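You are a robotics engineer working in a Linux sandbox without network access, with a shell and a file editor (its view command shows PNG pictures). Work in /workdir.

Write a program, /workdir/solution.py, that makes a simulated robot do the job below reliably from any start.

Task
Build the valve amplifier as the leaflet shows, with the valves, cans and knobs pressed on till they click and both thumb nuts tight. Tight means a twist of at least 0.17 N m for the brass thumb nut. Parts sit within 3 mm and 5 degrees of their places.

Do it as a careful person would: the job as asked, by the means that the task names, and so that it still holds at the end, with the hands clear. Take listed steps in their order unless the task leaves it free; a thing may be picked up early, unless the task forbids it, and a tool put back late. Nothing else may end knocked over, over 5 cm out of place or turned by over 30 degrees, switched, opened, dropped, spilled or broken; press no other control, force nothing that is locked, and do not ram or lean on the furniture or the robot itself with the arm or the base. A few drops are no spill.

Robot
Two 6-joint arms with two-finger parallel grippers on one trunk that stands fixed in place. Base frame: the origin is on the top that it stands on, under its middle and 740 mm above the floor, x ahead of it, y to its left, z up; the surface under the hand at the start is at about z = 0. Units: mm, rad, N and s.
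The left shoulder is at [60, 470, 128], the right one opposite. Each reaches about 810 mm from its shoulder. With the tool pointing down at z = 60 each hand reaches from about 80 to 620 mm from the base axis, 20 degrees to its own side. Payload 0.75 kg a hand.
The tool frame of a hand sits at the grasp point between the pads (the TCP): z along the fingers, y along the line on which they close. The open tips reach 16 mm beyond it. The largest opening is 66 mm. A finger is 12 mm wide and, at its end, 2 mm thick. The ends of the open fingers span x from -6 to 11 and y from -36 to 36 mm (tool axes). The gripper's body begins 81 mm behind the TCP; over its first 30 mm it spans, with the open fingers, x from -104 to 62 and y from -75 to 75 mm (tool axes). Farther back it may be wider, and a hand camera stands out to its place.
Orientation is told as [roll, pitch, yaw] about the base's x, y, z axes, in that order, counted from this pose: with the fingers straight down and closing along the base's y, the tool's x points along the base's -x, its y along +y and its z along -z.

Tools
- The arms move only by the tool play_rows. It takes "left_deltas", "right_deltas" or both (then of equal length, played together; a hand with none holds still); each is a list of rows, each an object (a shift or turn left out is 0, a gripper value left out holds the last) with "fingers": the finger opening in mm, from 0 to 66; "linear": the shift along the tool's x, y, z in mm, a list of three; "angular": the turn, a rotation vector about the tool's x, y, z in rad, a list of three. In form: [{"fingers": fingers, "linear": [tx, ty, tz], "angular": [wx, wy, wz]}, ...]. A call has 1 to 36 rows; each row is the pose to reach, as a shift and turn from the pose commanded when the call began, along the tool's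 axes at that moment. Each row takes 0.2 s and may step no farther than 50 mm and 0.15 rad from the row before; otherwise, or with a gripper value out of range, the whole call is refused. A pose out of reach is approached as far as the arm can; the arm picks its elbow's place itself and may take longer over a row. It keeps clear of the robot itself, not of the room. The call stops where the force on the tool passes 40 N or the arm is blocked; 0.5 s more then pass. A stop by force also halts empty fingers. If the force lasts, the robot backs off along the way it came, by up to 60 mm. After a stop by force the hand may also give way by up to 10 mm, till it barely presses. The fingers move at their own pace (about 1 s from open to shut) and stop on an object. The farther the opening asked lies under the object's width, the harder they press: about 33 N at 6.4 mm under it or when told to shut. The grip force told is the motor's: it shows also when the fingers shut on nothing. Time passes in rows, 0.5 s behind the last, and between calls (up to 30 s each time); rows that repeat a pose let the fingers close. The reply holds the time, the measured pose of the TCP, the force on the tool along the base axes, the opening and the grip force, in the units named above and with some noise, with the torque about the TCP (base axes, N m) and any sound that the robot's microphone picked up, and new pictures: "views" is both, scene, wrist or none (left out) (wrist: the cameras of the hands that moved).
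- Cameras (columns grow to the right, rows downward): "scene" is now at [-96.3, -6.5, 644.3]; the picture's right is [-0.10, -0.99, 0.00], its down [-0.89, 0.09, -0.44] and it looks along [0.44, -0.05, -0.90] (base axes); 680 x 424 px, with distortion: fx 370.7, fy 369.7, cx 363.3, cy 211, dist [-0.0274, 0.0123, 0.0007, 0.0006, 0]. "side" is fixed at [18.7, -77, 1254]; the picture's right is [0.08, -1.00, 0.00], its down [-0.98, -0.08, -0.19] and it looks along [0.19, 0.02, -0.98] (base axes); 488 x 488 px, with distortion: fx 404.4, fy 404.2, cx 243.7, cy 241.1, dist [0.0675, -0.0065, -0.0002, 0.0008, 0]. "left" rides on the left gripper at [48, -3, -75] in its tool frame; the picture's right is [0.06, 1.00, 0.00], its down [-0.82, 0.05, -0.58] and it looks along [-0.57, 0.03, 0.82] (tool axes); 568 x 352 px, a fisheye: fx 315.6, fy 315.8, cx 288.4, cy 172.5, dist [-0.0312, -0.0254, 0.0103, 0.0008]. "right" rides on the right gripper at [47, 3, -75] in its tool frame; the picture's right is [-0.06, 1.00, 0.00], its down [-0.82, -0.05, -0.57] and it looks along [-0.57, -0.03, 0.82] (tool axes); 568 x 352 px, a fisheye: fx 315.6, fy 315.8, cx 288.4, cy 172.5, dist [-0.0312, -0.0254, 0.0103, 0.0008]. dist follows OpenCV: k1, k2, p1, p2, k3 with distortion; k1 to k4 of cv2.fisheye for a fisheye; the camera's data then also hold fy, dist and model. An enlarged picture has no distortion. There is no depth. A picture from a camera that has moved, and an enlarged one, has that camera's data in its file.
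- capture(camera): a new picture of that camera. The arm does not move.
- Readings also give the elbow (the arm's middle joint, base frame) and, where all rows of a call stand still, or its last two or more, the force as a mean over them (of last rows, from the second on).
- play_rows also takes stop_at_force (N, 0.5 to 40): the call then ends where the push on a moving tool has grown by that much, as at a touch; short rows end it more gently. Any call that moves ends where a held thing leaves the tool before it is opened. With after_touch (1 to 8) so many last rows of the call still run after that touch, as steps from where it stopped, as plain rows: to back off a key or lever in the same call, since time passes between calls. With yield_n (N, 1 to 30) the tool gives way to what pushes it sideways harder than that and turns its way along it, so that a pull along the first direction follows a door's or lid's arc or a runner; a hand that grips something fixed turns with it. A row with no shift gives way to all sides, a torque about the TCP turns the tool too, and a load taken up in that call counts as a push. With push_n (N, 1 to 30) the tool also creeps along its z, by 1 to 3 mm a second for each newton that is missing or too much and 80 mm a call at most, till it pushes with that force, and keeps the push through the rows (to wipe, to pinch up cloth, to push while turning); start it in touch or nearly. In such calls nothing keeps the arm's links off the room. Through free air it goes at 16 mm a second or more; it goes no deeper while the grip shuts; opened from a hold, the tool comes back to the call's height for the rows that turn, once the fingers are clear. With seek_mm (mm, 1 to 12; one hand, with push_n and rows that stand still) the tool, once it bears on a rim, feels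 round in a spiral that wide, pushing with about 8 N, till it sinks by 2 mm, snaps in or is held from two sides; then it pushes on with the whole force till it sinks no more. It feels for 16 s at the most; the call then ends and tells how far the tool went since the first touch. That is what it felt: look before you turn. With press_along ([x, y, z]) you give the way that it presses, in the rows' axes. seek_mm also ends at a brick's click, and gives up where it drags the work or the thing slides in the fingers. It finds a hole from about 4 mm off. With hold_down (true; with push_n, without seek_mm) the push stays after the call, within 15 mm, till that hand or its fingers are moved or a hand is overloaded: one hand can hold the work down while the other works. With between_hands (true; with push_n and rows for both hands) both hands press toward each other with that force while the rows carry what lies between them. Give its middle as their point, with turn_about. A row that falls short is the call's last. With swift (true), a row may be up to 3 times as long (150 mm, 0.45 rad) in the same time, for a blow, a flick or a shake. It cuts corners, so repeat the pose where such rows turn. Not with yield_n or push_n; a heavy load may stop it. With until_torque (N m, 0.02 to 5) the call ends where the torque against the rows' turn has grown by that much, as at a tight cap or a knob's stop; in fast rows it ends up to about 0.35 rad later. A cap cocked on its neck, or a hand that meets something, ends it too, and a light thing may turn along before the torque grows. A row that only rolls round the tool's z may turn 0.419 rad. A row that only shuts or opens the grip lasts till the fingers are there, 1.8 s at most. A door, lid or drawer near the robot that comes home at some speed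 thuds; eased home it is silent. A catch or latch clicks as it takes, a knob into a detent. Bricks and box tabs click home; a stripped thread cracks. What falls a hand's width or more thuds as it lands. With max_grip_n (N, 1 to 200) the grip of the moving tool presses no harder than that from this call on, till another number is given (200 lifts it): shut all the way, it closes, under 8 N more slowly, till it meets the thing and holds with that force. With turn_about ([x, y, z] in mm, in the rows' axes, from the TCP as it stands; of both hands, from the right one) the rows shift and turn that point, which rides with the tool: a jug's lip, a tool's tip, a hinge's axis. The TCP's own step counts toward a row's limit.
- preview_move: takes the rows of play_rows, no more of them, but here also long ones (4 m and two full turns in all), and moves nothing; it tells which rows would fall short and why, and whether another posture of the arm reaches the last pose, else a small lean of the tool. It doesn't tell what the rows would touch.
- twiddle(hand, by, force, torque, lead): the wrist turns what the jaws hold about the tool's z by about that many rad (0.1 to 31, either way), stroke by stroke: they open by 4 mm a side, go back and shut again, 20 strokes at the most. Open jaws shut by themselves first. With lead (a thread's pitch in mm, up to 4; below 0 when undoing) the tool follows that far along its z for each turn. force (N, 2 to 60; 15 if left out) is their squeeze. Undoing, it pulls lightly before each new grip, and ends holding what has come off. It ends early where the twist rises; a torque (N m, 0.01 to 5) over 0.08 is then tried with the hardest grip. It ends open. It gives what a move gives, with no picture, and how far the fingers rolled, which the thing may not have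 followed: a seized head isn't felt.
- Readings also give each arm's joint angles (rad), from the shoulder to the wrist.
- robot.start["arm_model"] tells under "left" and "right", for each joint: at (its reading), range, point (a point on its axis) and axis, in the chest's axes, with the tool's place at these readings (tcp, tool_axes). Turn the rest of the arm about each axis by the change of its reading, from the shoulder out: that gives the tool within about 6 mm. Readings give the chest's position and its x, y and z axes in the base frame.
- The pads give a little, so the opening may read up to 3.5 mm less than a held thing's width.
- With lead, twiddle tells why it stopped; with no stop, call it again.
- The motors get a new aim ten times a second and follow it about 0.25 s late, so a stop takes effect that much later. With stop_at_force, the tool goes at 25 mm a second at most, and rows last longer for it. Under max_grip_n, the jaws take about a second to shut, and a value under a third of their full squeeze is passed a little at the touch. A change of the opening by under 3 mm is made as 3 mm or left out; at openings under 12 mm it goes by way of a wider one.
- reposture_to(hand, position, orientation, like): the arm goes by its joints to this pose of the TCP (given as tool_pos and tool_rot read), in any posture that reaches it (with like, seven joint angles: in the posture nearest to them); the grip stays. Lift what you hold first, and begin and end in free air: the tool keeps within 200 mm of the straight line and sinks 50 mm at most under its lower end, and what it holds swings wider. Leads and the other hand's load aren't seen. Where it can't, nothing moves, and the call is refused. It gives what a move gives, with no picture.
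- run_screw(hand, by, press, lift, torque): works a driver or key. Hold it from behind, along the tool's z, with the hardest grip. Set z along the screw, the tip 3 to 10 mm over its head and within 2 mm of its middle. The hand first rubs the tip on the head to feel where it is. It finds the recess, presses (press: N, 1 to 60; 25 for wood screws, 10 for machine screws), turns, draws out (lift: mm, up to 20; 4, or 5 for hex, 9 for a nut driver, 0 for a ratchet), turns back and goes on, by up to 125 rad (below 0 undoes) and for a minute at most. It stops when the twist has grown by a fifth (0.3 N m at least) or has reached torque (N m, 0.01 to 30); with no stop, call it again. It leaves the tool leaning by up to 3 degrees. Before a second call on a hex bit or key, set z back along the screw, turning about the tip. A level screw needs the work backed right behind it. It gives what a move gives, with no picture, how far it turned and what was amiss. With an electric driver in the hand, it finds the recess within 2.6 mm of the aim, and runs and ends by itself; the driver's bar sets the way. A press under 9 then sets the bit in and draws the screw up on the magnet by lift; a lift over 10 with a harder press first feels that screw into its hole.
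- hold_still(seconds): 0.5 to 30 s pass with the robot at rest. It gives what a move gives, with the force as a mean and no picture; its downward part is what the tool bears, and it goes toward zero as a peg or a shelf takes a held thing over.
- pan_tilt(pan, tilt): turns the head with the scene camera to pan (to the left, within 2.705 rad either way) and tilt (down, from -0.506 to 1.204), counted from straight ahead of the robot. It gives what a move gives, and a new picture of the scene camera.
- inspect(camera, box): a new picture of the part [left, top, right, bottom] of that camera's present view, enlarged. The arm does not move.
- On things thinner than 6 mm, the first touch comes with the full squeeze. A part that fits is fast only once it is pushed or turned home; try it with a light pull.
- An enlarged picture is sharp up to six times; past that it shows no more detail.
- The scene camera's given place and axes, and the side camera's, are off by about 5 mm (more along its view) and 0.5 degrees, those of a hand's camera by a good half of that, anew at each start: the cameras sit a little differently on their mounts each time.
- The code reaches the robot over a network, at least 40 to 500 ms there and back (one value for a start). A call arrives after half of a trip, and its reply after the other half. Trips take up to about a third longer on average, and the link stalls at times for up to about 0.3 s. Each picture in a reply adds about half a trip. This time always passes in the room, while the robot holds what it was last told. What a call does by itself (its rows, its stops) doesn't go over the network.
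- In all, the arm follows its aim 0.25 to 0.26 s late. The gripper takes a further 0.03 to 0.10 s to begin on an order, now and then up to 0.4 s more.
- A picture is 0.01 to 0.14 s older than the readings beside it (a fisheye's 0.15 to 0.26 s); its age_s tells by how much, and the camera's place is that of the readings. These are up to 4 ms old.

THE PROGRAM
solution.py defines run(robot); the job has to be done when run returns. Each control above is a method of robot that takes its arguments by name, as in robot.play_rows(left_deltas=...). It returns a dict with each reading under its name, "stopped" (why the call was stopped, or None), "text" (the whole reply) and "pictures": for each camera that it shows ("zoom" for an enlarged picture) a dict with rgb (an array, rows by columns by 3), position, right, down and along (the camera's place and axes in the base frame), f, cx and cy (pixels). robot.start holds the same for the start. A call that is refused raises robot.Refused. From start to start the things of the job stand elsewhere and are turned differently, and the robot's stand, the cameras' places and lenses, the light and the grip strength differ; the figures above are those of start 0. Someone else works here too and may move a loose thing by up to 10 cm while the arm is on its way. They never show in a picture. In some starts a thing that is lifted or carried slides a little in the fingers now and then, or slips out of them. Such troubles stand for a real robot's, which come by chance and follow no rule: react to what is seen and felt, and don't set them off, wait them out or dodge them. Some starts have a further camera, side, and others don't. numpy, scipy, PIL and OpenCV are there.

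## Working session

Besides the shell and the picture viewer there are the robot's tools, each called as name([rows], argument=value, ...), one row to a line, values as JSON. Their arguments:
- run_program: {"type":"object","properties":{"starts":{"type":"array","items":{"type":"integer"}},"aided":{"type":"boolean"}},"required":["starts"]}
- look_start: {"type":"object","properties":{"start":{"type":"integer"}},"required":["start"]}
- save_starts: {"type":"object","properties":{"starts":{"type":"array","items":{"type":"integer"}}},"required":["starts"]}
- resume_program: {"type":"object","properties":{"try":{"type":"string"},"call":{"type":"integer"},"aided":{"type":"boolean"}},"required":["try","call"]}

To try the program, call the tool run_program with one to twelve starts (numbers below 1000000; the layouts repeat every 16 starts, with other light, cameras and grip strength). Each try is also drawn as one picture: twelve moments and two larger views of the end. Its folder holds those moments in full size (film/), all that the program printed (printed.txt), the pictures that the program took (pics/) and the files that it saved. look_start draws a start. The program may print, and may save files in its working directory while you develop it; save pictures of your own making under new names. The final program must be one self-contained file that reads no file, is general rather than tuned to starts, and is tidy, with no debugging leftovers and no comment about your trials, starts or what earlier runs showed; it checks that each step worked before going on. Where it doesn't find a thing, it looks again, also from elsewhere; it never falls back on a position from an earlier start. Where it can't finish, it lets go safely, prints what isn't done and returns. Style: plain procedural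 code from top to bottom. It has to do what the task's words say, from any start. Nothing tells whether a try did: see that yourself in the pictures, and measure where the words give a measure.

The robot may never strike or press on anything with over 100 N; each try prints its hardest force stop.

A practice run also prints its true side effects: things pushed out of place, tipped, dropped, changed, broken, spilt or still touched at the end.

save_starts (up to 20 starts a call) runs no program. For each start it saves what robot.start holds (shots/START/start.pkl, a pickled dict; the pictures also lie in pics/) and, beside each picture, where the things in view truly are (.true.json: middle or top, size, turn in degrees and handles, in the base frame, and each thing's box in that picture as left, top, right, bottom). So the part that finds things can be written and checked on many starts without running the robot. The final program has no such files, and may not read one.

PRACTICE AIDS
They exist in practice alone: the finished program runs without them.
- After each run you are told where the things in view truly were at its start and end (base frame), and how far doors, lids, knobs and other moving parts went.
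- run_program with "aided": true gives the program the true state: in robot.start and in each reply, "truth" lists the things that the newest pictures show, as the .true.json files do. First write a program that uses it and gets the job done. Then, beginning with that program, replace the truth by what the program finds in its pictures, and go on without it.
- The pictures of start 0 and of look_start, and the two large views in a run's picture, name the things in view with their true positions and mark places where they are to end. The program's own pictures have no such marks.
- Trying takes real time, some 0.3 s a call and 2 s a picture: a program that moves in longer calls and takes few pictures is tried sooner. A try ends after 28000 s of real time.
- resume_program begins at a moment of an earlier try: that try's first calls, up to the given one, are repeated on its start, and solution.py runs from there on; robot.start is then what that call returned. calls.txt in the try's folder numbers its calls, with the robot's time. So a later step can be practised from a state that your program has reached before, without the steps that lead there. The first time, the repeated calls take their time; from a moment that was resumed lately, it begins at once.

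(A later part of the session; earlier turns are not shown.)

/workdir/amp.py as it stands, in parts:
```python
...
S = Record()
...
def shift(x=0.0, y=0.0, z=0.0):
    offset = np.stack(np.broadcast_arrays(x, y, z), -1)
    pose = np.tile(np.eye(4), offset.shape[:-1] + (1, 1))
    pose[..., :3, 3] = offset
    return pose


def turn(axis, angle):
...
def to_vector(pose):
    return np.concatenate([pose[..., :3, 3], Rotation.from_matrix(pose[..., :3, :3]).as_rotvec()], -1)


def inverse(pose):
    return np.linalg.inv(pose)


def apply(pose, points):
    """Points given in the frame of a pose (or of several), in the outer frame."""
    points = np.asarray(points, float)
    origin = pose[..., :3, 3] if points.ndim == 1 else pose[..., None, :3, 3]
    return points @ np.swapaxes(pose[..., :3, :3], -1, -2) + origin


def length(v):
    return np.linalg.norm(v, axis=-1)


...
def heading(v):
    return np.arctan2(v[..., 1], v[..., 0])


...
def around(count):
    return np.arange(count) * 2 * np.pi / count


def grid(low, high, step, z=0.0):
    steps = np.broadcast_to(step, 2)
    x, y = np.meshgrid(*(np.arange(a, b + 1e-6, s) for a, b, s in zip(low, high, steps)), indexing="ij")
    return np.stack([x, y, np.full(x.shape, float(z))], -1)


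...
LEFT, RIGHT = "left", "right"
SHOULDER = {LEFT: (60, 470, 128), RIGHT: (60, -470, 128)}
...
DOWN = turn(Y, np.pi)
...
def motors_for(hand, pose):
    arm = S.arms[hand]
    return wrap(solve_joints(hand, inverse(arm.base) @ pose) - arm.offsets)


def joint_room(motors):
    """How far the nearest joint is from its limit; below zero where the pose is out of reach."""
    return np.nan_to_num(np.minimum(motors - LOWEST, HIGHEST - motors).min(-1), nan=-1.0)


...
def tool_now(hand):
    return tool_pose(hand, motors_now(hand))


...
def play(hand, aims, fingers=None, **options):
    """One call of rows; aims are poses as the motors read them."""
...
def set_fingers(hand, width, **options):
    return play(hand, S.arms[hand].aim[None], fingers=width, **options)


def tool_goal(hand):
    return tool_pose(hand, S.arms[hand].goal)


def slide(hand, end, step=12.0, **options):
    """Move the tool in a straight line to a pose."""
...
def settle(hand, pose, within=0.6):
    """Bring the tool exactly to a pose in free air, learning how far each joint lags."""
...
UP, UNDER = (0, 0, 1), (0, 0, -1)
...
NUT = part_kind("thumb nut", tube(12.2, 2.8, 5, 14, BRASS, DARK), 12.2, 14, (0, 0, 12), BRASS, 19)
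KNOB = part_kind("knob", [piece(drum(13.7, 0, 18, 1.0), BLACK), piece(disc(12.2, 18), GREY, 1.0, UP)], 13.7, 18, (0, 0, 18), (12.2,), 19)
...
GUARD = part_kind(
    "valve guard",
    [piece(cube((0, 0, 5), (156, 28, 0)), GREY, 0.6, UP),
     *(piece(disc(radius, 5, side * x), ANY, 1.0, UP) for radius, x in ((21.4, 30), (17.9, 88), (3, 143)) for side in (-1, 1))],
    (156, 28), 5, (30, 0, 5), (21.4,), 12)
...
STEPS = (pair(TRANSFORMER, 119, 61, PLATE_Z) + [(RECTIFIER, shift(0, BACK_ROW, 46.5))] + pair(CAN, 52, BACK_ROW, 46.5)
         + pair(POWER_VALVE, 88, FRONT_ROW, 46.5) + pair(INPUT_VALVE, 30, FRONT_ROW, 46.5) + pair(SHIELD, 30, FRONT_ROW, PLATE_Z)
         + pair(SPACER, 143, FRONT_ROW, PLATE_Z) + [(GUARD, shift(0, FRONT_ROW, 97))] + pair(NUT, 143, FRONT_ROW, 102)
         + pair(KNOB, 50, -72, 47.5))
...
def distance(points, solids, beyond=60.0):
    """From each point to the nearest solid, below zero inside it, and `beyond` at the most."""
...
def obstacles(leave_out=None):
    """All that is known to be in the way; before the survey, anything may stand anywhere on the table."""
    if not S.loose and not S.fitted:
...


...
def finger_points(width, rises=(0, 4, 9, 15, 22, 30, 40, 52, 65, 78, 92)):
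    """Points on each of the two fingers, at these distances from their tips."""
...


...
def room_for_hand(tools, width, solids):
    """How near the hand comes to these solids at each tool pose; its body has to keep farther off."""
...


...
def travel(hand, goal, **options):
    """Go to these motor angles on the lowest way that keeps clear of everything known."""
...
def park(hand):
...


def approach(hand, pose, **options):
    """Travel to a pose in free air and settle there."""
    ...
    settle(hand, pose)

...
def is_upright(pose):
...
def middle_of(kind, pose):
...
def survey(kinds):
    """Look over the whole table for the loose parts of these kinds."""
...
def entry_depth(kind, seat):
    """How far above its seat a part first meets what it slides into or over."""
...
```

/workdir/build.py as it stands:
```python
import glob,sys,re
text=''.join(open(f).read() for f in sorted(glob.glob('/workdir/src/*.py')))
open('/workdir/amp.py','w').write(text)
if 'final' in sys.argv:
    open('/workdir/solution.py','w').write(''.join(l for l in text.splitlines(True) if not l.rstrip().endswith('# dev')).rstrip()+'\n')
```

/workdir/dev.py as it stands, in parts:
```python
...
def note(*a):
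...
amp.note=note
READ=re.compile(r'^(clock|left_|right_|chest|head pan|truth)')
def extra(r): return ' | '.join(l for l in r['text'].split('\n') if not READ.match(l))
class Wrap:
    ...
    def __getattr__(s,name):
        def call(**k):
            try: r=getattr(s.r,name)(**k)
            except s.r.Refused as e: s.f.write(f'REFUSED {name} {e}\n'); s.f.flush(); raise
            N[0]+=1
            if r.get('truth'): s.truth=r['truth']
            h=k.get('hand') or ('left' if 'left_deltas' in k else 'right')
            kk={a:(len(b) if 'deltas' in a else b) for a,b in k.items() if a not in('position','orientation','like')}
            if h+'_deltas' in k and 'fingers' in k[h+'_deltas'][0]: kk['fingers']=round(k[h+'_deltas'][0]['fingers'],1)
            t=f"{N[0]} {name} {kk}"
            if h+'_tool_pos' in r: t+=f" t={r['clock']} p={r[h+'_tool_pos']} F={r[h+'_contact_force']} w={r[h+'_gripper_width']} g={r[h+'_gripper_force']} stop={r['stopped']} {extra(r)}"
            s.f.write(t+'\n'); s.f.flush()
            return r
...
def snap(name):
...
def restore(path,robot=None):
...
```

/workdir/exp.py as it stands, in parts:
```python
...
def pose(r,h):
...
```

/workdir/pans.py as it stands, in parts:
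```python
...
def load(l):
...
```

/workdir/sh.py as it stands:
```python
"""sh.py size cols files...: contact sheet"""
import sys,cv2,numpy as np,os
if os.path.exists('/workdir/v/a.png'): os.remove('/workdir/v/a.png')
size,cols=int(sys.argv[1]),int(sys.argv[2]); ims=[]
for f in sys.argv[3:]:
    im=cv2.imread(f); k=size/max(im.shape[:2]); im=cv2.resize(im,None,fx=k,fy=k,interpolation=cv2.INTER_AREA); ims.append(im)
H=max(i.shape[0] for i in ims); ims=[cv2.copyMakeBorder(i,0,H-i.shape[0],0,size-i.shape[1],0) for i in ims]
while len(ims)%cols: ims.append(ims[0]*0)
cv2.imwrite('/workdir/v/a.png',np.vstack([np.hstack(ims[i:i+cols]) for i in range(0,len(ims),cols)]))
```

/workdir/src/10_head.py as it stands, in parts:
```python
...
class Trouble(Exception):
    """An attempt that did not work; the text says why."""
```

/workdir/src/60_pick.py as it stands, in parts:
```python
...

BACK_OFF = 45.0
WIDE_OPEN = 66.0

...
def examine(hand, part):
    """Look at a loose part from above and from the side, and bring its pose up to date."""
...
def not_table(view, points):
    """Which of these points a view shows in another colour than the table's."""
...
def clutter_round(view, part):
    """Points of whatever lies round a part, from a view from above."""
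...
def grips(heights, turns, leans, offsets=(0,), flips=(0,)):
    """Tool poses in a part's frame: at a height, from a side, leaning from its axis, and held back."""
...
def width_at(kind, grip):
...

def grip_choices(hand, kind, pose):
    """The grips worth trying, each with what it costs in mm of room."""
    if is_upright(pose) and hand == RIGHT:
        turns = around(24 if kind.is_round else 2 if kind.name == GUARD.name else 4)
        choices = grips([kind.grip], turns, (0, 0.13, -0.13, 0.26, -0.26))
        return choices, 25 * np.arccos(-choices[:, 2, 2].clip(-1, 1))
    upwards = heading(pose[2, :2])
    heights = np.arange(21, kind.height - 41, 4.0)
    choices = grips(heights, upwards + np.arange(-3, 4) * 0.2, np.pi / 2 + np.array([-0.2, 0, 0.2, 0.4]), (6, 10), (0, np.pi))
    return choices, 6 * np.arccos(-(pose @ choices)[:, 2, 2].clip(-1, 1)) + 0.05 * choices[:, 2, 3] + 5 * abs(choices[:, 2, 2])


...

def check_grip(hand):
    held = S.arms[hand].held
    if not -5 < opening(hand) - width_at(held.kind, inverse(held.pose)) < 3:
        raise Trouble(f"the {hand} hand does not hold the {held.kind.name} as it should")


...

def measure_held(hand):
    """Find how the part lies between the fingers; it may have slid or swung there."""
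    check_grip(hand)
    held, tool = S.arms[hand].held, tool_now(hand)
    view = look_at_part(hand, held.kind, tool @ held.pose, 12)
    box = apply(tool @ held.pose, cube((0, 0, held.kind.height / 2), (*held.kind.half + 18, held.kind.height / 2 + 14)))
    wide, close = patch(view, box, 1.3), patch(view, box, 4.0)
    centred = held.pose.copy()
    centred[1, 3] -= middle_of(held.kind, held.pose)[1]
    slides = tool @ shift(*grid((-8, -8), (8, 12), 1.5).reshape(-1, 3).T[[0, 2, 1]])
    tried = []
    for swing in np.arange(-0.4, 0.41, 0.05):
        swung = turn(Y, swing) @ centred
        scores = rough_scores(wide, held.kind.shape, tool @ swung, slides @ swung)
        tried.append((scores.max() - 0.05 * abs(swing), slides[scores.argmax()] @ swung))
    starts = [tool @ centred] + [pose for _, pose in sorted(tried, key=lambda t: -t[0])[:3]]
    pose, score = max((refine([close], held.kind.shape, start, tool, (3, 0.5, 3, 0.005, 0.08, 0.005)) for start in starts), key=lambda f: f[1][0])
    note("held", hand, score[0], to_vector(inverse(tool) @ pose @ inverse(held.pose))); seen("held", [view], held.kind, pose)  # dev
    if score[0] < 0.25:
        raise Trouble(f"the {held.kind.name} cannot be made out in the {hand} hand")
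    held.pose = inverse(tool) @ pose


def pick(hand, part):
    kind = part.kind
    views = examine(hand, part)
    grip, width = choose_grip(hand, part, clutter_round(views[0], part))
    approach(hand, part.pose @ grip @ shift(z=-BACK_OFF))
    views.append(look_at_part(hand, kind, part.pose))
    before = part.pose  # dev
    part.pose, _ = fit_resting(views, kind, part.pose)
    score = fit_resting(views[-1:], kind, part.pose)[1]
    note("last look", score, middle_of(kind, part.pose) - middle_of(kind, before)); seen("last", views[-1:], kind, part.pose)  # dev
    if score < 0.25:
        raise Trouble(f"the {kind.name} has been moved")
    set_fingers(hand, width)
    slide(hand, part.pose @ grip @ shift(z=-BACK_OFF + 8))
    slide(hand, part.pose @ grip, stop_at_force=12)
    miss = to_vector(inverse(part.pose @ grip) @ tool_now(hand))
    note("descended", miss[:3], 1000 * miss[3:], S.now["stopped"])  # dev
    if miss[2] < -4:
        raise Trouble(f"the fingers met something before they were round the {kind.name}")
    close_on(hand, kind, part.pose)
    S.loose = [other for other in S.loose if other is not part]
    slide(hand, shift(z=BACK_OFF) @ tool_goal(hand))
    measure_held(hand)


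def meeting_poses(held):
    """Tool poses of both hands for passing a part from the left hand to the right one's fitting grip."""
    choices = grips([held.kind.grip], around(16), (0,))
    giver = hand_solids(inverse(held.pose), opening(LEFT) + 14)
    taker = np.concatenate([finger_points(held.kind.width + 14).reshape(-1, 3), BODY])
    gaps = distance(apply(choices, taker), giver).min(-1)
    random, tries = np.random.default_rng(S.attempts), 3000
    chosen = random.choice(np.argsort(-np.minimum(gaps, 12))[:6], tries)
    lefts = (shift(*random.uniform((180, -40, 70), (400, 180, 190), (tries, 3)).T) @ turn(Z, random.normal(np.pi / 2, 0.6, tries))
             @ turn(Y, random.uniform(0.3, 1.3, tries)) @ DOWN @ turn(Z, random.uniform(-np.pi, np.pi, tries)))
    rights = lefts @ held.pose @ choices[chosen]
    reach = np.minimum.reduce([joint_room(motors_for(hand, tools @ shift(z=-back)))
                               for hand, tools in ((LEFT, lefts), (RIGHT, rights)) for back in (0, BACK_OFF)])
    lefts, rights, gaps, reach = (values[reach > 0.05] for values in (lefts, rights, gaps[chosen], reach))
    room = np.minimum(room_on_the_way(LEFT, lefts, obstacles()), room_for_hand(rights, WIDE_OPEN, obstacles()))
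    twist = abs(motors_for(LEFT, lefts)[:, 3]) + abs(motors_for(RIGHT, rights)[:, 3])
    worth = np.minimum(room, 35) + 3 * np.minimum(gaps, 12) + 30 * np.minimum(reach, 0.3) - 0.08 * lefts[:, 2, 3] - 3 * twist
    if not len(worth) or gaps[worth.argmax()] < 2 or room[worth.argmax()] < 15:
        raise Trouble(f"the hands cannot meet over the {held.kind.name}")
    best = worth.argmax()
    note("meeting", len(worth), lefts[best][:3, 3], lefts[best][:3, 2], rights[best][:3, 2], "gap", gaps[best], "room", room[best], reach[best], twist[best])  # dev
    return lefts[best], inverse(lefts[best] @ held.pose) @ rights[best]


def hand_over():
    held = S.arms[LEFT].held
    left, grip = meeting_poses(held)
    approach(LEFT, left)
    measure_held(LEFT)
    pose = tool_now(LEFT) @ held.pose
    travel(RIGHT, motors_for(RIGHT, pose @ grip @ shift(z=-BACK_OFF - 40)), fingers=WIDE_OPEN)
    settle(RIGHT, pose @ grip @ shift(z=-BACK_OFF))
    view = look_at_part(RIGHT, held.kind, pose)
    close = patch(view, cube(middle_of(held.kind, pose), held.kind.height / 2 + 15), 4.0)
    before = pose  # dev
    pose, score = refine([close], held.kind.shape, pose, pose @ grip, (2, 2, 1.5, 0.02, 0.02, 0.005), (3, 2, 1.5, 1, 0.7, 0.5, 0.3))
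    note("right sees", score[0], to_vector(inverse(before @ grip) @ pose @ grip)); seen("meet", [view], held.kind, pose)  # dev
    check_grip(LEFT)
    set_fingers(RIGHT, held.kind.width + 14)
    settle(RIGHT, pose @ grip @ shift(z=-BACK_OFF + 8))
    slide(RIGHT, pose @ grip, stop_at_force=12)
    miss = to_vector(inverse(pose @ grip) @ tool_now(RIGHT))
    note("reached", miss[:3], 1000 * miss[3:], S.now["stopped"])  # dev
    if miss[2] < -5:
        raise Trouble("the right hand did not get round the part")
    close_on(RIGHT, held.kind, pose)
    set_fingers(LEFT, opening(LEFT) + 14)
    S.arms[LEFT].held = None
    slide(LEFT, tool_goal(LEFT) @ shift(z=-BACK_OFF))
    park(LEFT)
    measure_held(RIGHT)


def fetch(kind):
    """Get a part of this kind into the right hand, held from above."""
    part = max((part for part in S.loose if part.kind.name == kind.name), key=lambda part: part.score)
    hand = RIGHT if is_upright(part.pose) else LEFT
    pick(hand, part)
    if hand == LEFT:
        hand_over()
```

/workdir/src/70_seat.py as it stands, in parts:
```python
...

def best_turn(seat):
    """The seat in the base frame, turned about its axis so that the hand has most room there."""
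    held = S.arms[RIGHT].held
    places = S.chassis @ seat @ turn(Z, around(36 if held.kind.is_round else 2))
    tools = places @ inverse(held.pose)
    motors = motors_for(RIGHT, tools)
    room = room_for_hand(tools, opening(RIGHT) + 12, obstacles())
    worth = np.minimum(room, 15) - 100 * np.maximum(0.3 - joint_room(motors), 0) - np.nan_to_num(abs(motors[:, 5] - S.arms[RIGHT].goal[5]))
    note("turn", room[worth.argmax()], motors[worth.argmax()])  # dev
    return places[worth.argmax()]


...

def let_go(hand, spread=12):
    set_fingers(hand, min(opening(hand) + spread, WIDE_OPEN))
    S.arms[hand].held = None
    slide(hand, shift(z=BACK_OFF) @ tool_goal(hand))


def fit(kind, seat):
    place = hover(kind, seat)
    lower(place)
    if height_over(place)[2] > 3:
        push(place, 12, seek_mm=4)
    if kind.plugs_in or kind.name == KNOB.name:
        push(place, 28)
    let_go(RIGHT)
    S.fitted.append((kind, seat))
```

```bash
cd /workdir && cat > t4.py <<'E'
from dev import *; from amp import *
L=pickle.load(open('data/layouts.pkl','rb')); done=set()
print(' '*16,' '.join(f'{k.name.split()[-1 if k.name[:5] in("valve","guard","thumb","outpu") else 0][:6]:7s}' for k,_ in STEPS))
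for l,t in L.items():
    c=t[0]; key=(round(c['centre'][0]/6),round(c['centre'][1]/6),c['yaw'])
    if key in done: continue
    done.add(key); C=shift(*c['centre'][:2])@turn(Z,np.radians(c['yaw'])); o=[]
    for k,seat in STEPS:
        p=apply(C@seat,(0,0,entry_depth(k,seat)+8+k.grip+199.8))
        o.append('%3d/%3d'%tuple(min(length(p-SHOULDER[h]),999) for h in(RIGHT,LEFT)))
    print('%2d %3d %4d %4d'%(l,*c['centre'][:2],c['yaw']),' '.join(o))
E
python3 t4.py
```

```text
                 transf  transf  rectif  capaci  capaci  power   power   input   input   shield  shield  spacer  spacer  guard   nut     nut     knob    knob   
 0 247 -153 -178 440/767 315/713 389/745 404/751 349/727 479/704 400/662 437/680 409/665 467/699 441/685 525/734 403/666 438/681 512/725 386/656 481/617 438/590
 1 315 -150  -90 569/618 414/822 504/732 527/680 460/769 523/625 402/780 471/669 428/722 498/688 458/740 577/589 388/837 463/705 566/577 370/829 441/618 361/712
 2 329 -107  -92 610/595 442/790 539/704 566/654 493/738 565/596 434/745 511/637 466/688 537/657 493/707 620/563 415/801 501/672 610/551 399/792 486/582 402/672
 3 315 -100  -90 608/578 440/778 537/690 563/638 490/725 563/583 432/735 509/625 463/677 534/646 491/697 618/549 413/792 499/661 607/537 397/784 484/573 400/665
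 4 197 -178 -180 387/774 291/730 350/757 357/761 315/742 432/712 373/677 395/689 374/677 427/708 408/697 476/739 385/684 400/692 462/730 367/674 438/625 405/603
 5 210 -101  -91 560/530 369/743 481/650 510/595 428/688 525/548 381/707 467/592 416/647 494/614 447/667 584/512 359/766 456/630 573/499 340/757 455/548 364/643
 9 295 -129   89 332/758 524/540 445/662 391/700 474/606 411/759 538/606 440/702 485/649 469/720 511/669 394/816 593/571 476/685 377/808 582/560 449/735 520/649
10 313  -98  -86 607/568 448/775 540/684 565/630 496/720 561/578 436/735 508/622 465/676 534/643 492/696 614/543 419/793 499/659 604/530 403/784 479/574 399/668
11 320  -95  -86 613/569 455/775 546/684 571/632 502/721 566/579 442/735 514/622 470/676 539/643 498/695 620/543 425/792 505/659 609/531 409/784 484/573 404/667
13 247 -119  -88 559/556 386/770 487/676 514/621 439/714 519/573 385/733 463/618 416/674 491/640 447/693 576/536 368/792 454/656 565/524 349/784 442/575 356/670
```

```bash
cd /workdir && python3 - <<'E'
p='src/60_pick.py'; s=open(p).read()
a=s.index("def grip_choices"); b=s.index("def check_grip")
s=s[:a]+'''def reach_for(hand, tools, back=BACK_OFF):
    return np.minimum(joint_room(motors_for(hand, tools)), joint_room(motors_for(hand, tools @ shift(z=-back))))


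def seat_turns(kind, seat):
    """The poses, all equally right, that a part may have in its seat."""
    return S.chassis @ seat @ turn(Z, around(36 if kind.is_round else 2))


def reach_at_seat(hand, tools, kind, seat):
    above = shift(z=entry_depth(kind, seat) + 20) @ tools
    return np.minimum(joint_room(motors_for(hand, tools)), joint_room(motors_for(hand, above)))


def top_grips(hand, kind, seat):
    """The grips from above, each with its cost in mm of room; infinite where it cannot fit the part."""
    sides = around(24 if kind.is_round else 2 if kind.name == GUARD.name else 4)
    choices = grips([kind.grip], sides, (0, 0.13, -0.13, 0.26, -0.26, 0.39, -0.39))
    lean = np.arccos(-choices[:, 2, 2].clip(-1, 1))
    reach = reach_at_seat(hand, seat_turns(kind, seat)[:, None] @ choices, kind, seat).max(0)
    fits = (reach > 0) & ((lean < 0.01) | (kind.name != NUT.name))
    return choices, np.where(fits, 20 * lean + 40 * np.maximum(0.3 - reach, 0), np.inf)


def grip_choices(hand, kind, pose, seat):
    """The grips worth trying, each with what it is good for and what it costs in mm of room."""
    if is_upright(pose):
        choices, cost = top_grips(hand, kind, seat)
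        uses = np.where(np.isfinite(cost), FIT, MOVE)
        cost = np.where(np.isfinite(cost), cost, 22 + 20 * np.arccos(-choices[:, 2, 2].clip(-1, 1)))
        if not kind.plugs_in:
            return choices, uses, cost
        slanted = grips(kind.height - np.array([20, 30]), around(24), (0.8, 0.95), (4,), (0, np.pi))
        return (np.concatenate([choices[uses == FIT], slanted]), np.append(uses[uses == FIT], np.full(len(slanted), MOVE)),
                np.append(cost[uses == FIT], np.full(len(slanted), 22)))
    sides = heading(pose[2, :2]) + np.arange(-3, 4) * 0.2
    if not kind.plugs_in:
        choices = grips([kind.height - 16], sides, (0.8, 0.95), (6, 10), (0, np.pi))
        return choices, np.full(len(choices), MOVE), 22 + 6 * np.arccos(-(pose @ choices)[:, 2, 2].clip(-1, 1))
    choices = grips(np.arange(21, kind.height - 14, 5.0), sides, np.pi / 2 + np.array([-0.4, -0.2, 0, 0.2, 0.4]), (6, 10), (0, np.pi))
    passes = (choices[:, 2, 3] < kind.height - 41) & (choices[:, 2, 2] > -0.25) & (hand == LEFT)
    cost = 6 * np.arccos(-(pose @ choices)[:, 2, 2].clip(-1, 1)) + 0.05 * choices[:, 2, 3] + 5 * abs(choices[:, 2, 2])
    return choices, np.where(passes, PASS, MOVE), cost + np.where(passes, 0, 22)


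def choose_grip(hand, part, seat, clutter=()):
    """The best grip that this hand can reach, with its use, its worth and how wide the fingers may open."""
    choices, uses, cost = grip_choices(hand, part.kind, part.pose, seat)
    tools = part.pose @ choices
    reach = reach_for(hand, tools)
    choices, uses, cost, tools, reach = (values[reach > 0] for values in (choices, uses, cost, tools, reach))
    if not len(choices):
        return Record(hand=hand, worth=-np.inf, room=-np.inf)
    widths, room, solids = width_at(part.kind, choices), np.zeros(len(choices)), obstacles(part)
    for width in np.unique(widths):
        alike = widths == width
        fingers = apply(tools[alike], finger_points(width + 8).reshape(-1, 3))
        beside = cKDTree(clutter[:, :2]).query(fingers[..., :2], distance_upper_bound=20)[0] if len(clutter) else 20
        room[alike] = np.minimum.reduce([room_for_hand(tools[alike], width + 8, solids), 20 * (fingers[..., 2].min(1) - 1.5),
                                         np.maximum(beside - 3, fingers[..., 2] - 30).min(1)])
    worth = (np.minimum(room, 7) + 2 * np.minimum(room, 0) - cost - 20 * np.maximum(0.25 - reach, 0)
             - 0.3 * abs(motors_for(hand, tools) - S.arms[hand].goal).sum(1))
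    best = worth.argmax()
    note("  grip", hand, uses[best], to_vector(choices[best] @ DOWN), "room", room[best], room.max(), "cost", cost[best], "reach", reach[best], len(clutter))  # dev
    return Record(hand=hand, pose=choices[best], use=uses[best], worth=worth[best], room=room[best],
                  opening=min(widths[best] + 8 + np.clip(2 * room[best] - 4, 0, 8), WIDE_OPEN))


'''+s[b:]
s=s.replace('''BACK_OFF = 45.0
''','''FIT, PASS, MOVE = "to fit it", "to hand it over", "to move it"
BACK_OFF = 45.0
''')
s=s.replace('''def pick(hand, part):
    kind = part.kind
    views = examine(hand, part)
    grip, width = choose_grip(hand, part, clutter_round(views[0], part))
''','''def pick(hand, part, seat):
    """Pick a loose part up; tells what the grip is good for."""
    kind = part.kind
    views = examine(hand, part)
    plan = choose_grip(hand, part, seat, clutter_round(views[0], part))
    if plan.room < -8:
        raise Trouble(f"there is no room to grip the {kind.name}")
    grip = plan.pose
''').replace("set_fingers(hand, width)\n","set_fingers(hand, plan.opening)\n").replace('''    measure_held(hand)


def meeting_poses(held):''','''    measure_held(hand)
    return plan.use


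def meeting_poses(held, seat):''')
s=s.replace('''    choices = grips([held.kind.grip], around(16), (0,))
''','''    choices, cost = top_grips(RIGHT, held.kind, seat)
    choices = choices[cost <= cost.min() + 1]
''').replace("np.argsort(-np.minimum(gaps, 12))[:6]","np.argsort(-np.minimum(gaps, 12))[:10]")
s=s.replace('''    reach = np.minimum.reduce([joint_room(motors_for(hand, tools @ shift(z=-back)))
                               for hand, tools in ((LEFT, lefts), (RIGHT, rights)) for back in (0, BACK_OFF)])
''','''    reach = np.minimum(reach_for(LEFT, lefts), reach_for(RIGHT, rights, BACK_OFF + 40))
''')
s=s.replace("def hand_over():","def hand_over(seat):").replace("meeting_poses(held)\n","meeting_poses(held, seat)\n")
a=s.index("def fetch")
s=s[:a]+'''def let_go(hand, spread=12):
    """Open the fingers and draw the hand back along them."""
    set_fingers(hand, min(opening(hand) + spread, WIDE_OPEN))
    S.arms[hand].held = None
    slide(hand, tool_goal(hand) @ shift(z=-BACK_OFF))


def set_down(hand, seat):
    """Put the held part on a free piece of table, from where it can be picked up the right way."""
    held = S.arms[hand].held
    kind = held.kind
    taker = LEFT if kind.plugs_in else min((LEFT, RIGHT), key=lambda other: top_grips(other, kind, seat)[1].min())
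    survey([])
    spots = grid((90, -500), (520, 330), 5.0)
    free = 5.0 * ndimage.distance_transform_edt(np.pad(~ndimage.binary_opening(not_table(S.overview, spots)), 1))[1:-1, 1:-1]
    free = np.minimum(free, distance(spots + (0, 0, 10), obstacles(), 100.0))
    far = length((spots - SHOULDER[taker])[..., :2])
    worth = np.minimum(free - max(kind.half.max(), kind.height / 2 * kind.plugs_in), 35) - 0.5 * np.maximum(abs(far - 400) - 130, 0)
    worth -= 0.5 * np.maximum(length((spots - SHOULDER[hand])[..., :2]) - 540, 0)
    order = np.argsort(-worth.ravel())[:400:4]
    rest = shift(z=kind.half[0]) @ turn(Y, np.pi / 2) @ shift(z=-kind.height / 2) if kind.plugs_in else np.eye(4)
    rest = rest @ turn(Z, np.pi - heading(inverse(held.pose)[:3, 2] * -1) if kind.plugs_in else 0)
    places = (shift(*spots.reshape(-1, 3)[order].T)[:, None] @ turn(Z, around(12)) @ rest).reshape(-1, 4, 4)
    tools = places @ inverse(held.pose)
    reach = reach_for(hand, tools)
    worth = (np.repeat(worth.ravel()[order], 12) + np.minimum(room_for_hand(tools, opening(hand) + 12, obstacles()), 20)
             + 40 * np.minimum(reach, 0.3) - 1000 * (reach < 0))
    place = places[worth.argmax()]
    note("set down", hand, "for", taker, middle_of(kind, place), worth.max(), tools[worth.argmax()][:3, 2])  # dev
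    if worth.max() < 20:
        raise Trouble(f"there is no free place to put the {kind.name} down")
    approach(hand, shift(z=BACK_OFF) @ place @ inverse(held.pose))
    measure_held(hand)
    slide(hand, shift(z=-1.5) @ place @ inverse(held.pose), stop_at_force=8)
    let_go(hand)
    S.loose.append(Record(kind=kind, pose=place, score=1.0))


def fetch(kind, seat):
    """Get a part of this kind into a hand that can fit it; tells which hand that is."""
    for _ in range(4):
        parts = [part for part in S.loose if part.kind.name == kind.name]
        if not parts:
            raise Trouble(f"no {kind.name} was found")
        plans = [(choose_grip(hand, part, seat), part) for part in parts for hand in (LEFT, RIGHT)]
        plan, part = max(plans, key=lambda p: p[0].worth + 20 * p[1].score)
        if plan.worth == -np.inf:
            raise Trouble(f"the {kind.name} is out of reach")
        park(RIGHT if plan.hand == LEFT else LEFT)
        use = pick(plan.hand, part, seat)
        if use == FIT:
            return plan.hand
        if use == PASS:
            hand_over(seat)
            return RIGHT
        set_down(plan.hand, seat)
    raise Trouble(f"no good grip on the {kind.name} was had")


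'''
s=s.replace('''    set_fingers(LEFT, opening(LEFT) + 14)
    S.arms[LEFT].held = None
    slide(LEFT, tool_goal(LEFT) @ shift(z=-BACK_OFF))
''','''    let_go(LEFT)
''')
open(p,'w').write(s)

p='src/70_seat.py'; s=open(p).read()
a=s.index("def best_turn")
s=s[:a]+'''def best_turn(hand, seat):
    """The seat in the base frame, turned about its axis so that the hand has most room there."""
    held = S.arms[hand].held
    places = seat_turns(held.kind, seat)
    tools = places @ inverse(held.pose)
    motors, reach = motors_for(hand, tools), reach_at_seat(hand, tools, held.kind, seat)
    room = room_for_hand(tools, opening(hand) + 12, obstacles())
    worth = np.minimum(room, 15) - 60 * np.maximum(0.4 - reach, 0) - np.nan_to_num(abs(motors[:, 5] - S.arms[hand].goal[5]))
    note("turn", room[worth.argmax()], reach[worth.argmax()], motors[worth.argmax()])  # dev
    if reach[worth.argmax()] < -0.1:
        raise Trouble(f"the {held.kind.name}'s seat is out of reach")
    return places[worth.argmax()]


def height_over(hand, place):
    """Where the held part's lower end is, seen from its seat."""
    return (inverse(place) @ tool_now(hand) @ S.arms[hand].held.pose)[:3, 3]


def hover(hand, kind, seat):
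    held, place = S.arms[hand].held, best_turn(hand, seat)
    above = shift(z=entry_depth(kind, seat) + 8) @ place
    travel(hand, motors_for(hand, shift(z=12) @ above @ inverse(held.pose)))
    measure_held(hand)
    settle(hand, above @ inverse(held.pose))
    return place


def lower(hand, place):
    slide(hand, shift(z=-3) @ place @ inverse(S.arms[hand].held.pose), stop_at_force=10)
    note("lowered", height_over(hand, place), S.now["stopped"], S.now[hand + "_contact_force"])  # dev


def push(hand, place, force, seconds=2.0, **options):
    down = inverse(tool_now(hand))[:3, :3] @ UNDER
    play(hand, np.repeat(S.arms[hand].aim[None], int(seconds * 5), 0), push_n=force, press_along=down.tolist(), **options)
    note("pushed", force, options, height_over(hand, place), S.now["stopped"], S.now[hand + "_contact_force"], opening(hand))  # dev


def fit(hand, kind, seat):
    place = hover(hand, kind, seat)
    lower(hand, place)
    if height_over(hand, place)[2] > 5:
        push(hand, place, 12, seek_mm=4)
    if kind.plugs_in or kind.name == KNOB.name:
        push(hand, place, 28)
    let_go(hand)
    S.fitted.append((kind, seat))


'''
open(p,'w').write(s)
E
python3 build.py
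cat > solution.py <<'E'
import sys; sys.path.insert(0,'/workdir')
from dev import *; from amp import *
def run(robot):
    restore('/workdir/runs/010_start2/s0.pkl',robot)
    try:
        for i,(kind,seat) in enumerate(STEPS[:4]):
            note('=====',i,kind.name)
            hand=fetch(kind,seat); snap(f'h{i}'); fit(hand,kind,seat); snap(f's{i+1}')
    except Exception: note(traceback.format_exc()[-900:])
    print(time.time()-T0)
E
sed -n 60,64p runs/010_start2/calls.txt | cut -c1-150
```

```text
60 109.0 s inspect
61 109.5 s inspect
62 110.0 s inspect
63 140.1 s play_rows
64 141.2 s play_rows
```

resume_program(try="010_start2", call=62)

```text
start 2: the program ran to its end; ended at 433 s after 156 calls; force stops 0; side effects: none; picture: runs/011_start2/film.png
truly, at the start (base frame, mm): amplifier chassis middle [329.0, -108.0, 57.0], turned -92.0 degrees; valve guard middle [478.0, -100.0, 19.0], turned -90.0 degrees; output transformer middle [484.0, -315.0, 25.0], turned 56.0 degrees; valve shield middle [315.0, -485.0, 33.0], turned 23.0 degrees; guard spacer middle [124.0, -214.0, 26.0], turned -19.0 degrees; output transformer middle [544.0, -443.0, 25.0], turned -120.0 degrees; valve shield middle [356.0, -365.0, 33.0], turned 2.0 degrees; guard spacer middle [180.0, -102.0, 26.0], turned -26.0 degrees; rectifier valve middle [328.0, 325.0, 16.0], turned 164.0 degrees; capacitor can middle [105.0, 128.0, 15.0], turned 137.0 degrees; capacitor can middle [506.0, 143.0, 15.0], turned 98.0 degrees; input valve middle [495.0, 234.0, 15.0], turned 172.0 degrees; input valve middle [475.0, 351.0, 15.0], turned 102.0 degrees; power valve middle [497.0, 172.0, 45.0], turned -10.0 degrees; power valve middle [191.0, 280.0, 15.0], turned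 92.0 degrees; brass thumb nut middle [51.0, -332.0, 7.0], turned 162.0 degrees
truly, at the end (base frame, mm): amplifier chassis middle [329.0, -108.0, 57.0], turned -92.0 degrees; valve guard middle [478.0, -100.0, 19.0], turned -90.0 degrees; output transformer middle [387.0, -229.0, 70.0], turned 88.0 degrees; valve shield middle [315.0, -485.0, 33.0], turned 23.0 degrees; guard spacer middle [124.0, -214.0, 26.0], turned -19.0 degrees; output transformer middle [394.0, 11.0, 70.0], turned -92.0 degrees; valve shield middle [356.0, -365.0, 33.0], turned 2.0 degrees; guard spacer middle [180.0, -102.0, 26.0], turned -26.0 degrees; rectifier valve middle [391.0, -109.0, 96.0], turned 11.0 degrees; capacitor can middle [392.0, -57.0, 82.0], turned 1.0 degrees; capacitor can middle [506.0, 143.0, 15.0], turned 98.0 degrees; input valve middle [495.0, 234.0, 15.0], turned 172.0 degrees; input valve middle [475.0, 351.0, 15.0], turned 102.0 degrees; power valve middle [497.0, 172.0, 45.0], turned -10.0 degrees; power valve middle [191.0, 280.0, 15.0], turned 92.0 degrees; brass thumb nut middle [51.0, -332.0, 7.0], turned 162.0 degrees
233.4333152770996
```

```bash
cd /workdir && sed -i "s/^READ=re.compile(r'^(clock|left_|right_|chest|head pan|truth)')/READ=re.compile(r'^(clock|left_|right_|chest|head pan|truth|(left|right) joints allow)')/" dev.py && cd runs/011_start2 && grep -v "settle\|travel\|snapshot\|  grip" log.txt | cut -c1-200 | sed -n '8,60p'; grep "push_n\|stop=[^N]" acts.txt | sed 's/right joints allow[^]]*]//; s/.press_along[^]]*]//' | cut -c1-330; grep -o "settle.*" log.txt | awk -F'[][]' '{print $2}' | tr '\n' ';' | tr -s ' '
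```

```text
[82 148s] held right 0.55 [ 0.23  0.36  0.49  0.   -0.    0.  ]
[87 159s] lowered [ 1.49 -0.08  0.47] None [1.3, 0.5, 1.4]
[89 163s] ===== 1 output transformer
[95 172s] examined output transformer 0.61 [ 486.12 -315.63   25.95] [-0.42  0.48  0.94] [0. 0. 1.]
[101 183s] last look 0.57 [ 0.06  0.07 -0.05]
[104 189s] descended [ 0.84  0.33 -1.46] [ 3.93  4.53 -2.97] None
[105 191s] closed right 45.80 [-1.41  0.1  43.15 -0.   -0.01  0.  ]
[107 193s] held right 0.58 [ 0.09 -0.33 -0.78  0.   -0.   -0.  ]
[107 193s] turn 18.03 0.84 [ 0.63  0.26  1.71 -0.01  1.21 -0.91]
[109 196s] held right 0.51 [ 0.11  0.25  0.75 -0.    0.   -0.  ]
[112 203s] lowered [-0.12 -0.1   0.38] stopped in row 3 (right hand): the force on the tool changed by as much as was asked; the commanded pose now lies on the row's line, as far along as the tool got
[114 207s] ===== 2 rectifier valve
[122 223s] examined rectifier valve 0.50 [326.95 322.89  16.02] [-0.23 -0.69  0.07] [-0.96  0.26 -0.02]
[128 240s] last look 0.48 [-0.08  0.14  0.  ]
[131 246s] descended [ 0.17 -0.71  1.87] [ 6.66 -0.75  1.78] None
[132 248s] closed left 29.80 [-51.62   1.15   7.56   2.18  -0.09  -2.18]
[134 249s] held left 0.44 [ 0.11  0.3   0.47 -0.   -0.01 -0.  ]
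[134 249s] meeting 619 [284.99 153.69 135.29] [-0.28 -0.7  -0.66] [ 0.56  0.44 -0.7 ] gap 14.13 room 45.73 0.52 1.66
[140 263s] held left 0.48 [-1.07 -0.76 -1.3  -0.    0.02  0.  ]
[146 278s] right sees 0.28 [-1.03  2.33  1.65  0.02 -0.01  0.  ]
[151 289s] reached [ 1.5  -0.04  1.32] [-3.12  7.27 -5.71] None
[152 290s] closed right 29.40 [-1.71  0.09 84.06  0.    0.   -1.56]
[156 297s] held right 0.38 [ 0.16 -0.13  1.23  0.   -0.01  0.  ]
[156 297s] turn 54.00 0.53 [ 0.82  0.5   1.17 -0.01  1.51 -0.9 ]
[158 302s] held right 0.33 [-0.32 -0.37  0.82  0.    0.   -0.  ]
[163 313s] lowered [-0.25 -0.74  1.63] stopped in row 4 (right hand): the force on the tool changed by as much as was asked; the commanded pose now lies on the row's line, as far along as the tool got
[164 316s] pushed 28 {} [-2.72 -3.83 -0.06] None [-6.8, -5.8, 30.7] 29.40
[166 319s] ===== 3 capacitor can
[174 335s] examined capacitor can 0.62 [105.3  125.24  14.09] [ 0.05  0.36 -0.68] [ 0.73 -0.68 -0.  ]
[179 348s] last look 0.56 [ 0.08 -0.01  0.07]
[182 354s] descended [ 1.18 -2.28 -0.27] [5.05 6.39 5.19] None
[183 356s] closed left 28.50 [19.19  2.74  9.17 -0.05  1.56 -0.06]
[185 358s] held left 0.54 [-1.07 -1.98  0.57 -0.    0.   -0.01]
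[185 358s] meeting 622 [276.83 106.72 145.01] [-0.3  -0.7  -0.65] [ 0.33  0.56 -0.76] gap 15.54 room 47.86 0.41 1.27
[191 372s] held left 0.49 [ 0.68 -1.05 -0.97 -0.    0.01 -0.  ]
[197 386s] right sees 0.51 [-0.96  0.79  2.57 -0.   -0.   -0.  ]
[203 399s] reached [ 2.37 -0.12 -0.9 ] [-4.07  7.   -7.19] None
[204 401s] closed right 28.50 [-3.45  0.43 59.16  0.01 -0.   -1.56]
[208 410s] held right 0.48 [ 0.12 -0.45  1.91 -0.01 -0.    0.  ]
[208 410s] turn 18.16 0.44 [ 0.88  0.67  0.97 -0.01  1.54 -0.66]
[210 416s] held right 0.47 [ 0.29 -0.42  0.45 -0.   -0.   -0.  ]
[215 427s] lowered [ 0.2  -0.67  1.14] stopped in row 3 (right hand): the force on the tool changed by as much as was asked; the commanded pose now lies on the row's line, as far along as the tool got
[216 430s] pushed 28 {} [-1.01 -3.8  -4.2 ] None [-5.4, -5.1, 24.8] 28.80
112 play_rows {'right_deltas': 3, 'stop_at_force': 10} t=203.4 p=[387.3, -232.3, 88.4] F=[-1.0, 0.7, 0.1] w=45.8 g=29.1 stop=stopped in row 3 (right hand): the force on the tool changed by as much as was asked; the commanded pose now lies on the row's line, as far along as the tool got  | stopped in row 3 (right hand): the force
163 play_rows {'right_deltas': 4, 'stop_at_force': 10} t=313.2 p=[392.2, -114.6, 134.0] F=[-0.2, -0.8, 3.0] w=29.4 g=29.1 stop=stopped in row 4 (right hand): the force on the tool changed by as much as was asked; the commanded pose now lies on the row's line, as far along as the tool got  | stopped in row 4 (right hand): the for
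164 play_rows {'right_deltas': 10, 'push_n': 28, } t=316.1 p=[391.4, -114.1, 131.9] F=[-6.8, -5.8, 30.7] w=29.4 g=29.1 stop=None  | heard: snap
215 play_rows {'right_deltas': 3, 'stop_at_force': 10} t=426.7 p=[393.2, -63.8, 108.7] F=[-0.4, -1.2, 3.2] w=28.5 g=29.2 stop=stopped in row 3 (right hand): the force on the tool changed by as much as was asked; the commanded pose now lies on the row's line, as far along as the tool got  | stopped in row 3 (right hand): the forc
216 play_rows {'right_deltas': 10, 'push_n': 28, } t=429.6 p=[393.1, -62.7, 103.0] F=[-5.4, -5.1, 24.8] w=28.8 g=28.8 stop=None  | heard: snap
-0.52 1.23 -2.49;1.38 0.07 1.45; 0.48 -0.34 -0.15;-0.22 0.87 0.03; 0.32 -2.47 -9.07;-0.7 -1.4 -4.91; 0.39 0.11 -0.66;-1.23 0.02 2.43;1.99 1.61 7.7 ;1.22 1.18 1.41; 0.72 -1.03 -0.69;-0.4 1.19 0.38;-0.78 -1.15 -1.69; 0.02 -0.45 -0.36;0.06 0.03 0.8 ;-0.54 -0.66 -0.12;0.34 0.45 0.47;-0.63 -1.16 0.19; 1.73 0.98 -2.95;-0.35 0.88 0.81;-0.76 0.99 -0.38; 0.14 -1.23 0.13;-0.25 -0.54 -1.08;-0.31 0.27 2.85; 0.38 0.08 -0.68;-1.23 0.86 0.45; 0.52 -0.72 -0.72;-1. 0.3 0.32; 0.07 -0.22 0.32; 1.89 0.23 -1.49;-0.31 -0.58 1.28;-0.52 0.12 0.88; 0.99 -0.28 -0.81; 0.84 -1.87 0.14; 0.03 -0.13 -0.63;-0.24 0.17 -0.43;-2.31 -0.33 -2.09; 0.45 0.75 -1.6 ;-1.11 -0.05 0.7 ; 1.08 -0.46 0. ; 0.65 -0.64 -1.7 ;-0.5 0.03 1.53;-1.54 0.45 1.2 ;-0.79 0.14 -1.39; 2.39 -0.9 -0.13;0.46 0.49 0.18;-1.05 -0.2 0.45; 0.28 -0.42 -1.22; 0.46 0.09 -0.59;-0.43 0.19 -0.43; 1.08 -0.31 -1. ;-0.63 -1.02 0.79;
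```

```bash
cd /workdir && cat > mkres.py <<'E'
"""mkres.py run snap first last : writes solution.py resuming there"""
import sys,pickle
sys.path.insert(0,'/workdir'); import amp
run,sn,a,b=sys.argv[1:5]
open('/workdir/solution.py','w').write(f'''import sys; sys.path.insert(0,'/workdir')
from dev import *; from amp import *
def run(robot):
    restore('/workdir/runs/{run}/{sn}.pkl',robot)
    try:
        for i,(kind,seat) in list(enumerate(STEPS))[{a}:{b}]:
            note('=====',i,kind.name)
            hand=next((h for h in (LEFT,RIGHT) if S.arms[h].held),None) or fetch(kind,seat); snap(f'h{{i}}'); fit(hand,kind,seat); snap(f's{{i+1}}')
    except Exception: note(traceback.format_exc()[-900:])
    print(time.time()-T0)
''')
print('call',pickle.load(open(f'/workdir/runs/{run}/{sn}.pkl','rb'))[0])
E
sed -i "s/def extra(r): return .*/def extra(r): return ' | '.join(l for l in r['text'].split('\\\\n') if not READ.match(l) and l!=r['stopped'])/; s/stop={r\['stopped'\]}/stop={str(r['stopped'])[:75]}/" dev.py
sed -i 's/S.now\["stopped"\]\(.*# dev\)/str(S.now["stopped"])[:18]\1/' src/*.py; python3 build.py; python3 mkres.py 011_start2 s4 4 14
```

```text
call 218
```

resume_program(try="011_start2", call=218)

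```text
start 2: the program ran to its end; ended at 513 s after 32 calls; force stops 0; side effects: amp can1 is still touched; picture: runs/012_start2/film.png
truly, at the start (base frame, mm): amplifier chassis middle [329.0, -108.0, 57.0], turned -92.0 degrees; valve guard middle [478.0, -100.0, 19.0], turned -90.0 degrees; output transformer middle [484.0, -315.0, 25.0], turned 56.0 degrees; valve shield middle [315.0, -485.0, 33.0], turned 23.0 degrees; guard spacer middle [124.0, -214.0, 26.0], turned -19.0 degrees; output transformer middle [544.0, -443.0, 25.0], turned -120.0 degrees; valve shield middle [356.0, -365.0, 33.0], turned 2.0 degrees; guard spacer middle [180.0, -102.0, 26.0], turned -26.0 degrees; rectifier valve middle [328.0, 325.0, 16.0], turned 164.0 degrees; capacitor can middle [105.0, 128.0, 15.0], turned 137.0 degrees; capacitor can middle [506.0, 143.0, 15.0], turned 98.0 degrees; input valve middle [495.0, 234.0, 15.0], turned 172.0 degrees; input valve middle [475.0, 351.0, 15.0], turned 102.0 degrees; power valve middle [497.0, 172.0, 45.0], turned -10.0 degrees; power valve middle [191.0, 280.0, 15.0], turned 92.0 degrees; brass thumb nut middle [51.0, -332.0, 7.0], turned 162.0 degrees
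truly, at the end (base frame, mm): amplifier chassis middle [329.0, -108.0, 57.0], turned -92.0 degrees; valve guard middle [478.0, -100.0, 19.0], turned -90.0 degrees; output transformer middle [387.0, -229.0, 70.0], turned 88.0 degrees; valve shield middle [315.0, -485.0, 33.0], turned 23.0 degrees; guard spacer middle [124.0, -214.0, 26.0], turned -19.0 degrees; output transformer middle [394.0, 11.0, 70.0], turned -92.0 degrees; valve shield middle [356.0, -365.0, 33.0], turned 2.0 degrees; guard spacer middle [180.0, -102.0, 26.0], turned -26.0 degrees; rectifier valve middle [391.0, -109.0, 96.0], turned 11.0 degrees; capacitor can middle [392.0, -57.0, 82.0], turned 1.0 degrees; capacitor can middle [277.0, 123.0, 95.0], turned -41.0 degrees; input valve middle [495.0, 234.0, 15.0], turned 172.0 degrees; input valve middle [475.0, 351.0, 15.0], turned 102.0 degrees; power valve middle [540.0, 216.0, 15.0], turned -47.0 degrees; power valve middle [191.0, 280.0, 15.0], turned 92.0 degrees; brass thumb nut middle [51.0, -332.0, 7.0], turned 162.0 degrees
196.28967356681824
```

```bash
cd /workdir/runs/012_start2 && grep -v "settle\|travel\|snapshot\|  grip\|turn\|closed\|last look\|descen\|reached" log.txt | cut -c1-170 | tail -60; grep "push_n\|heard" acts.txt | sed 's/.press_along[^]]*]//' | cut -c1-330
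```

```text
[218 433s] ===== 4 capacitor can
[226 450s] examined capacitor can 0.45 [506.52 141.08  15.53] [-1.07 -0.77  0.6 ] [0.99 0.15 0.01]
[238 478s] held left 0.40 [-0.72  0.96  1.17 -0.01  0.01 -0.02]
[238 478s] meeting 590 [288.35 135.4   92.95] [-0.41 -0.82 -0.4 ] [ 0.51  0.55 -0.66] gap 12.36 room 36.63 0.29 2.13
[245 498s] held left 0.37 [ 0.97 -1.61 -1.63 -0.    0.01 -0.  ]
[250 513s] st):
  File "solution.py", line 8, in run
    hand=next((h for h in (LEFT,RIGHT) if S.arms[h].held),None) or fetch(kind,seat); snap(f'h{i}'); fit(hand,kind,seat); snap(f's{i+1}')
                                                                   ~~~~~^^^^^^^^^^^
  File "/workdir/amp.py", line 1379, in fetch
    hand_over(seat)
    ~~~~~~~~~^^^^^^
  File "/workdir/amp.py", line 1307, in hand_over
    view = look_at_part(RIGHT, held.kind, pose)
  File "/workdir/amp.py", line 1090, in look_at_part
  File "/workdir/amp.py", line 326, in look
  File "/workdir/amp.py", line 316, in enlarge
    raise Trouble(f"the place is out of the {camera} camera's view")
amp.Trouble: the place is out of the right camera's view
```

```bash
cd /workdir/runs/012_start2 && cut -c1-190 log.txt | head -36 | grep -v "settle"; tail -6 acts.txt | cut -c1-200; python3 ../../sh.py 260 4 seen/*examine*.jpg seen/*last*jpg $(ls seen/*held*jpg | head -1)
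```

```text
[218 433s] ===== 4 capacitor can
[218 433s]   grip left to hand it over [-9.03 -1.84 17.11  0.2  -1.96  0.13] room -7.68 -4.37 cost 5.46 reach 0.45 0
[219 434s]   travel right [ 236.26 -471.05  303.78] ways 13 lack 0 [ 2.98 54.  ]
[220 440s]   travel left [506.03 151.46 125.48] ways 1 lack 0 [54.   22.04]
[223 445s]   travel left [536.99 191.02 109.98] ways 3 lack 0 [27.31 22.32]
[226 450s] examined capacitor can 0.45 [506.52 141.08  15.53] [-1.07 -0.77  0.6 ] [0.99 0.15 0.01]
[226 450s]   grip left to hand it over [-9.09 -1.48 17.11  0.16 -1.97  0.11] room -6.29 -5.86 cost 5.50 reach 0.46 953
[226 450s]   travel left [469.87 119.92  79.44] ways 13 lack -2.56 [22.32 11.53]
[232 468s] last look 0.45 [-0.1   0.15  0.13]
[235 475s] descended [-0.94 -0.01 -1.57] [ 0.44 -2.94 -0.83] None
[236 476s] closed left 28.20 [19.86  0.35  2.25  0.16  1.97  0.11]
[238 478s] held left 0.40 [-0.72  0.96  1.17 -0.01  0.01 -0.02]
[238 478s] meeting 590 [288.35 135.4   92.95] [-0.41 -0.82 -0.4 ] [ 0.51  0.55 -0.66] gap 12.36 room 36.63 0.29 2.13
[238 478s]   travel left [288.76 130.71 105.96] ways 13 lack -3.47 [-0.67 48.13]
[245 498s] held left 0.37 [ 0.97 -1.61 -1.63 -0.    0.01 -0.  ]
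[245 498s]   travel right [221.19  59.37 167.43] ways 1 lack 0 [54.   19.74]
[250 513s] st):
  File "solution.py", line 8, in run
    hand=next((h for h in (LEFT,RIGHT) if S.arms[h].held),None) or fetch(kind,seat); snap(f'h{i}'); fit(hand,kind,seat); snap(f's{i+1}')
                                                                   ~~~~~^^^^^^^^^^^
  File "/workdir/amp.py", line 1379, in fetch
    hand_over(seat)
    ~~~~~~~~~^^^^^^
  File "/workdir/amp.py", line 1307, in hand_over
245 inspect {'camera': 'left', 'box': [179, 40, 399, 247]}
246 play_rows {'right_deltas': 23, 'fingers': 66.0} t=504.8 p=[88.8, 37.6, 323.8] F=[1.7, -0.5, 3.0] w=65.6 g=0.0 stop=None right hand out of reach, approached as far as the arm can: row 21 (row 21: t
247 play_rows {'right_deltas': 6} t=506.9 p=[114.0, 65.5, 305.3] F=[-0.4, 0.3, 1.1] w=65.6 g=0.0 stop=None 
248 play_rows {'right_deltas': 6} t=509.0 p=[122.2, 71.2, 301.0] F=[-0.2, 1.4, 1.7] w=65.6 g=0.0 stop=None 
249 play_rows {'right_deltas': 6} t=511.1 p=[124.0, 71.3, 301.5] F=[0.2, -0.3, 2.0] w=65.6 g=0.0 stop=None 
250 play_rows {'right_deltas': 6} t=513.1 p=[123.5, 70.4, 301.1] F=[-0.7, 0.6, 0.8] w=65.6 g=0.0 stop=None 
```

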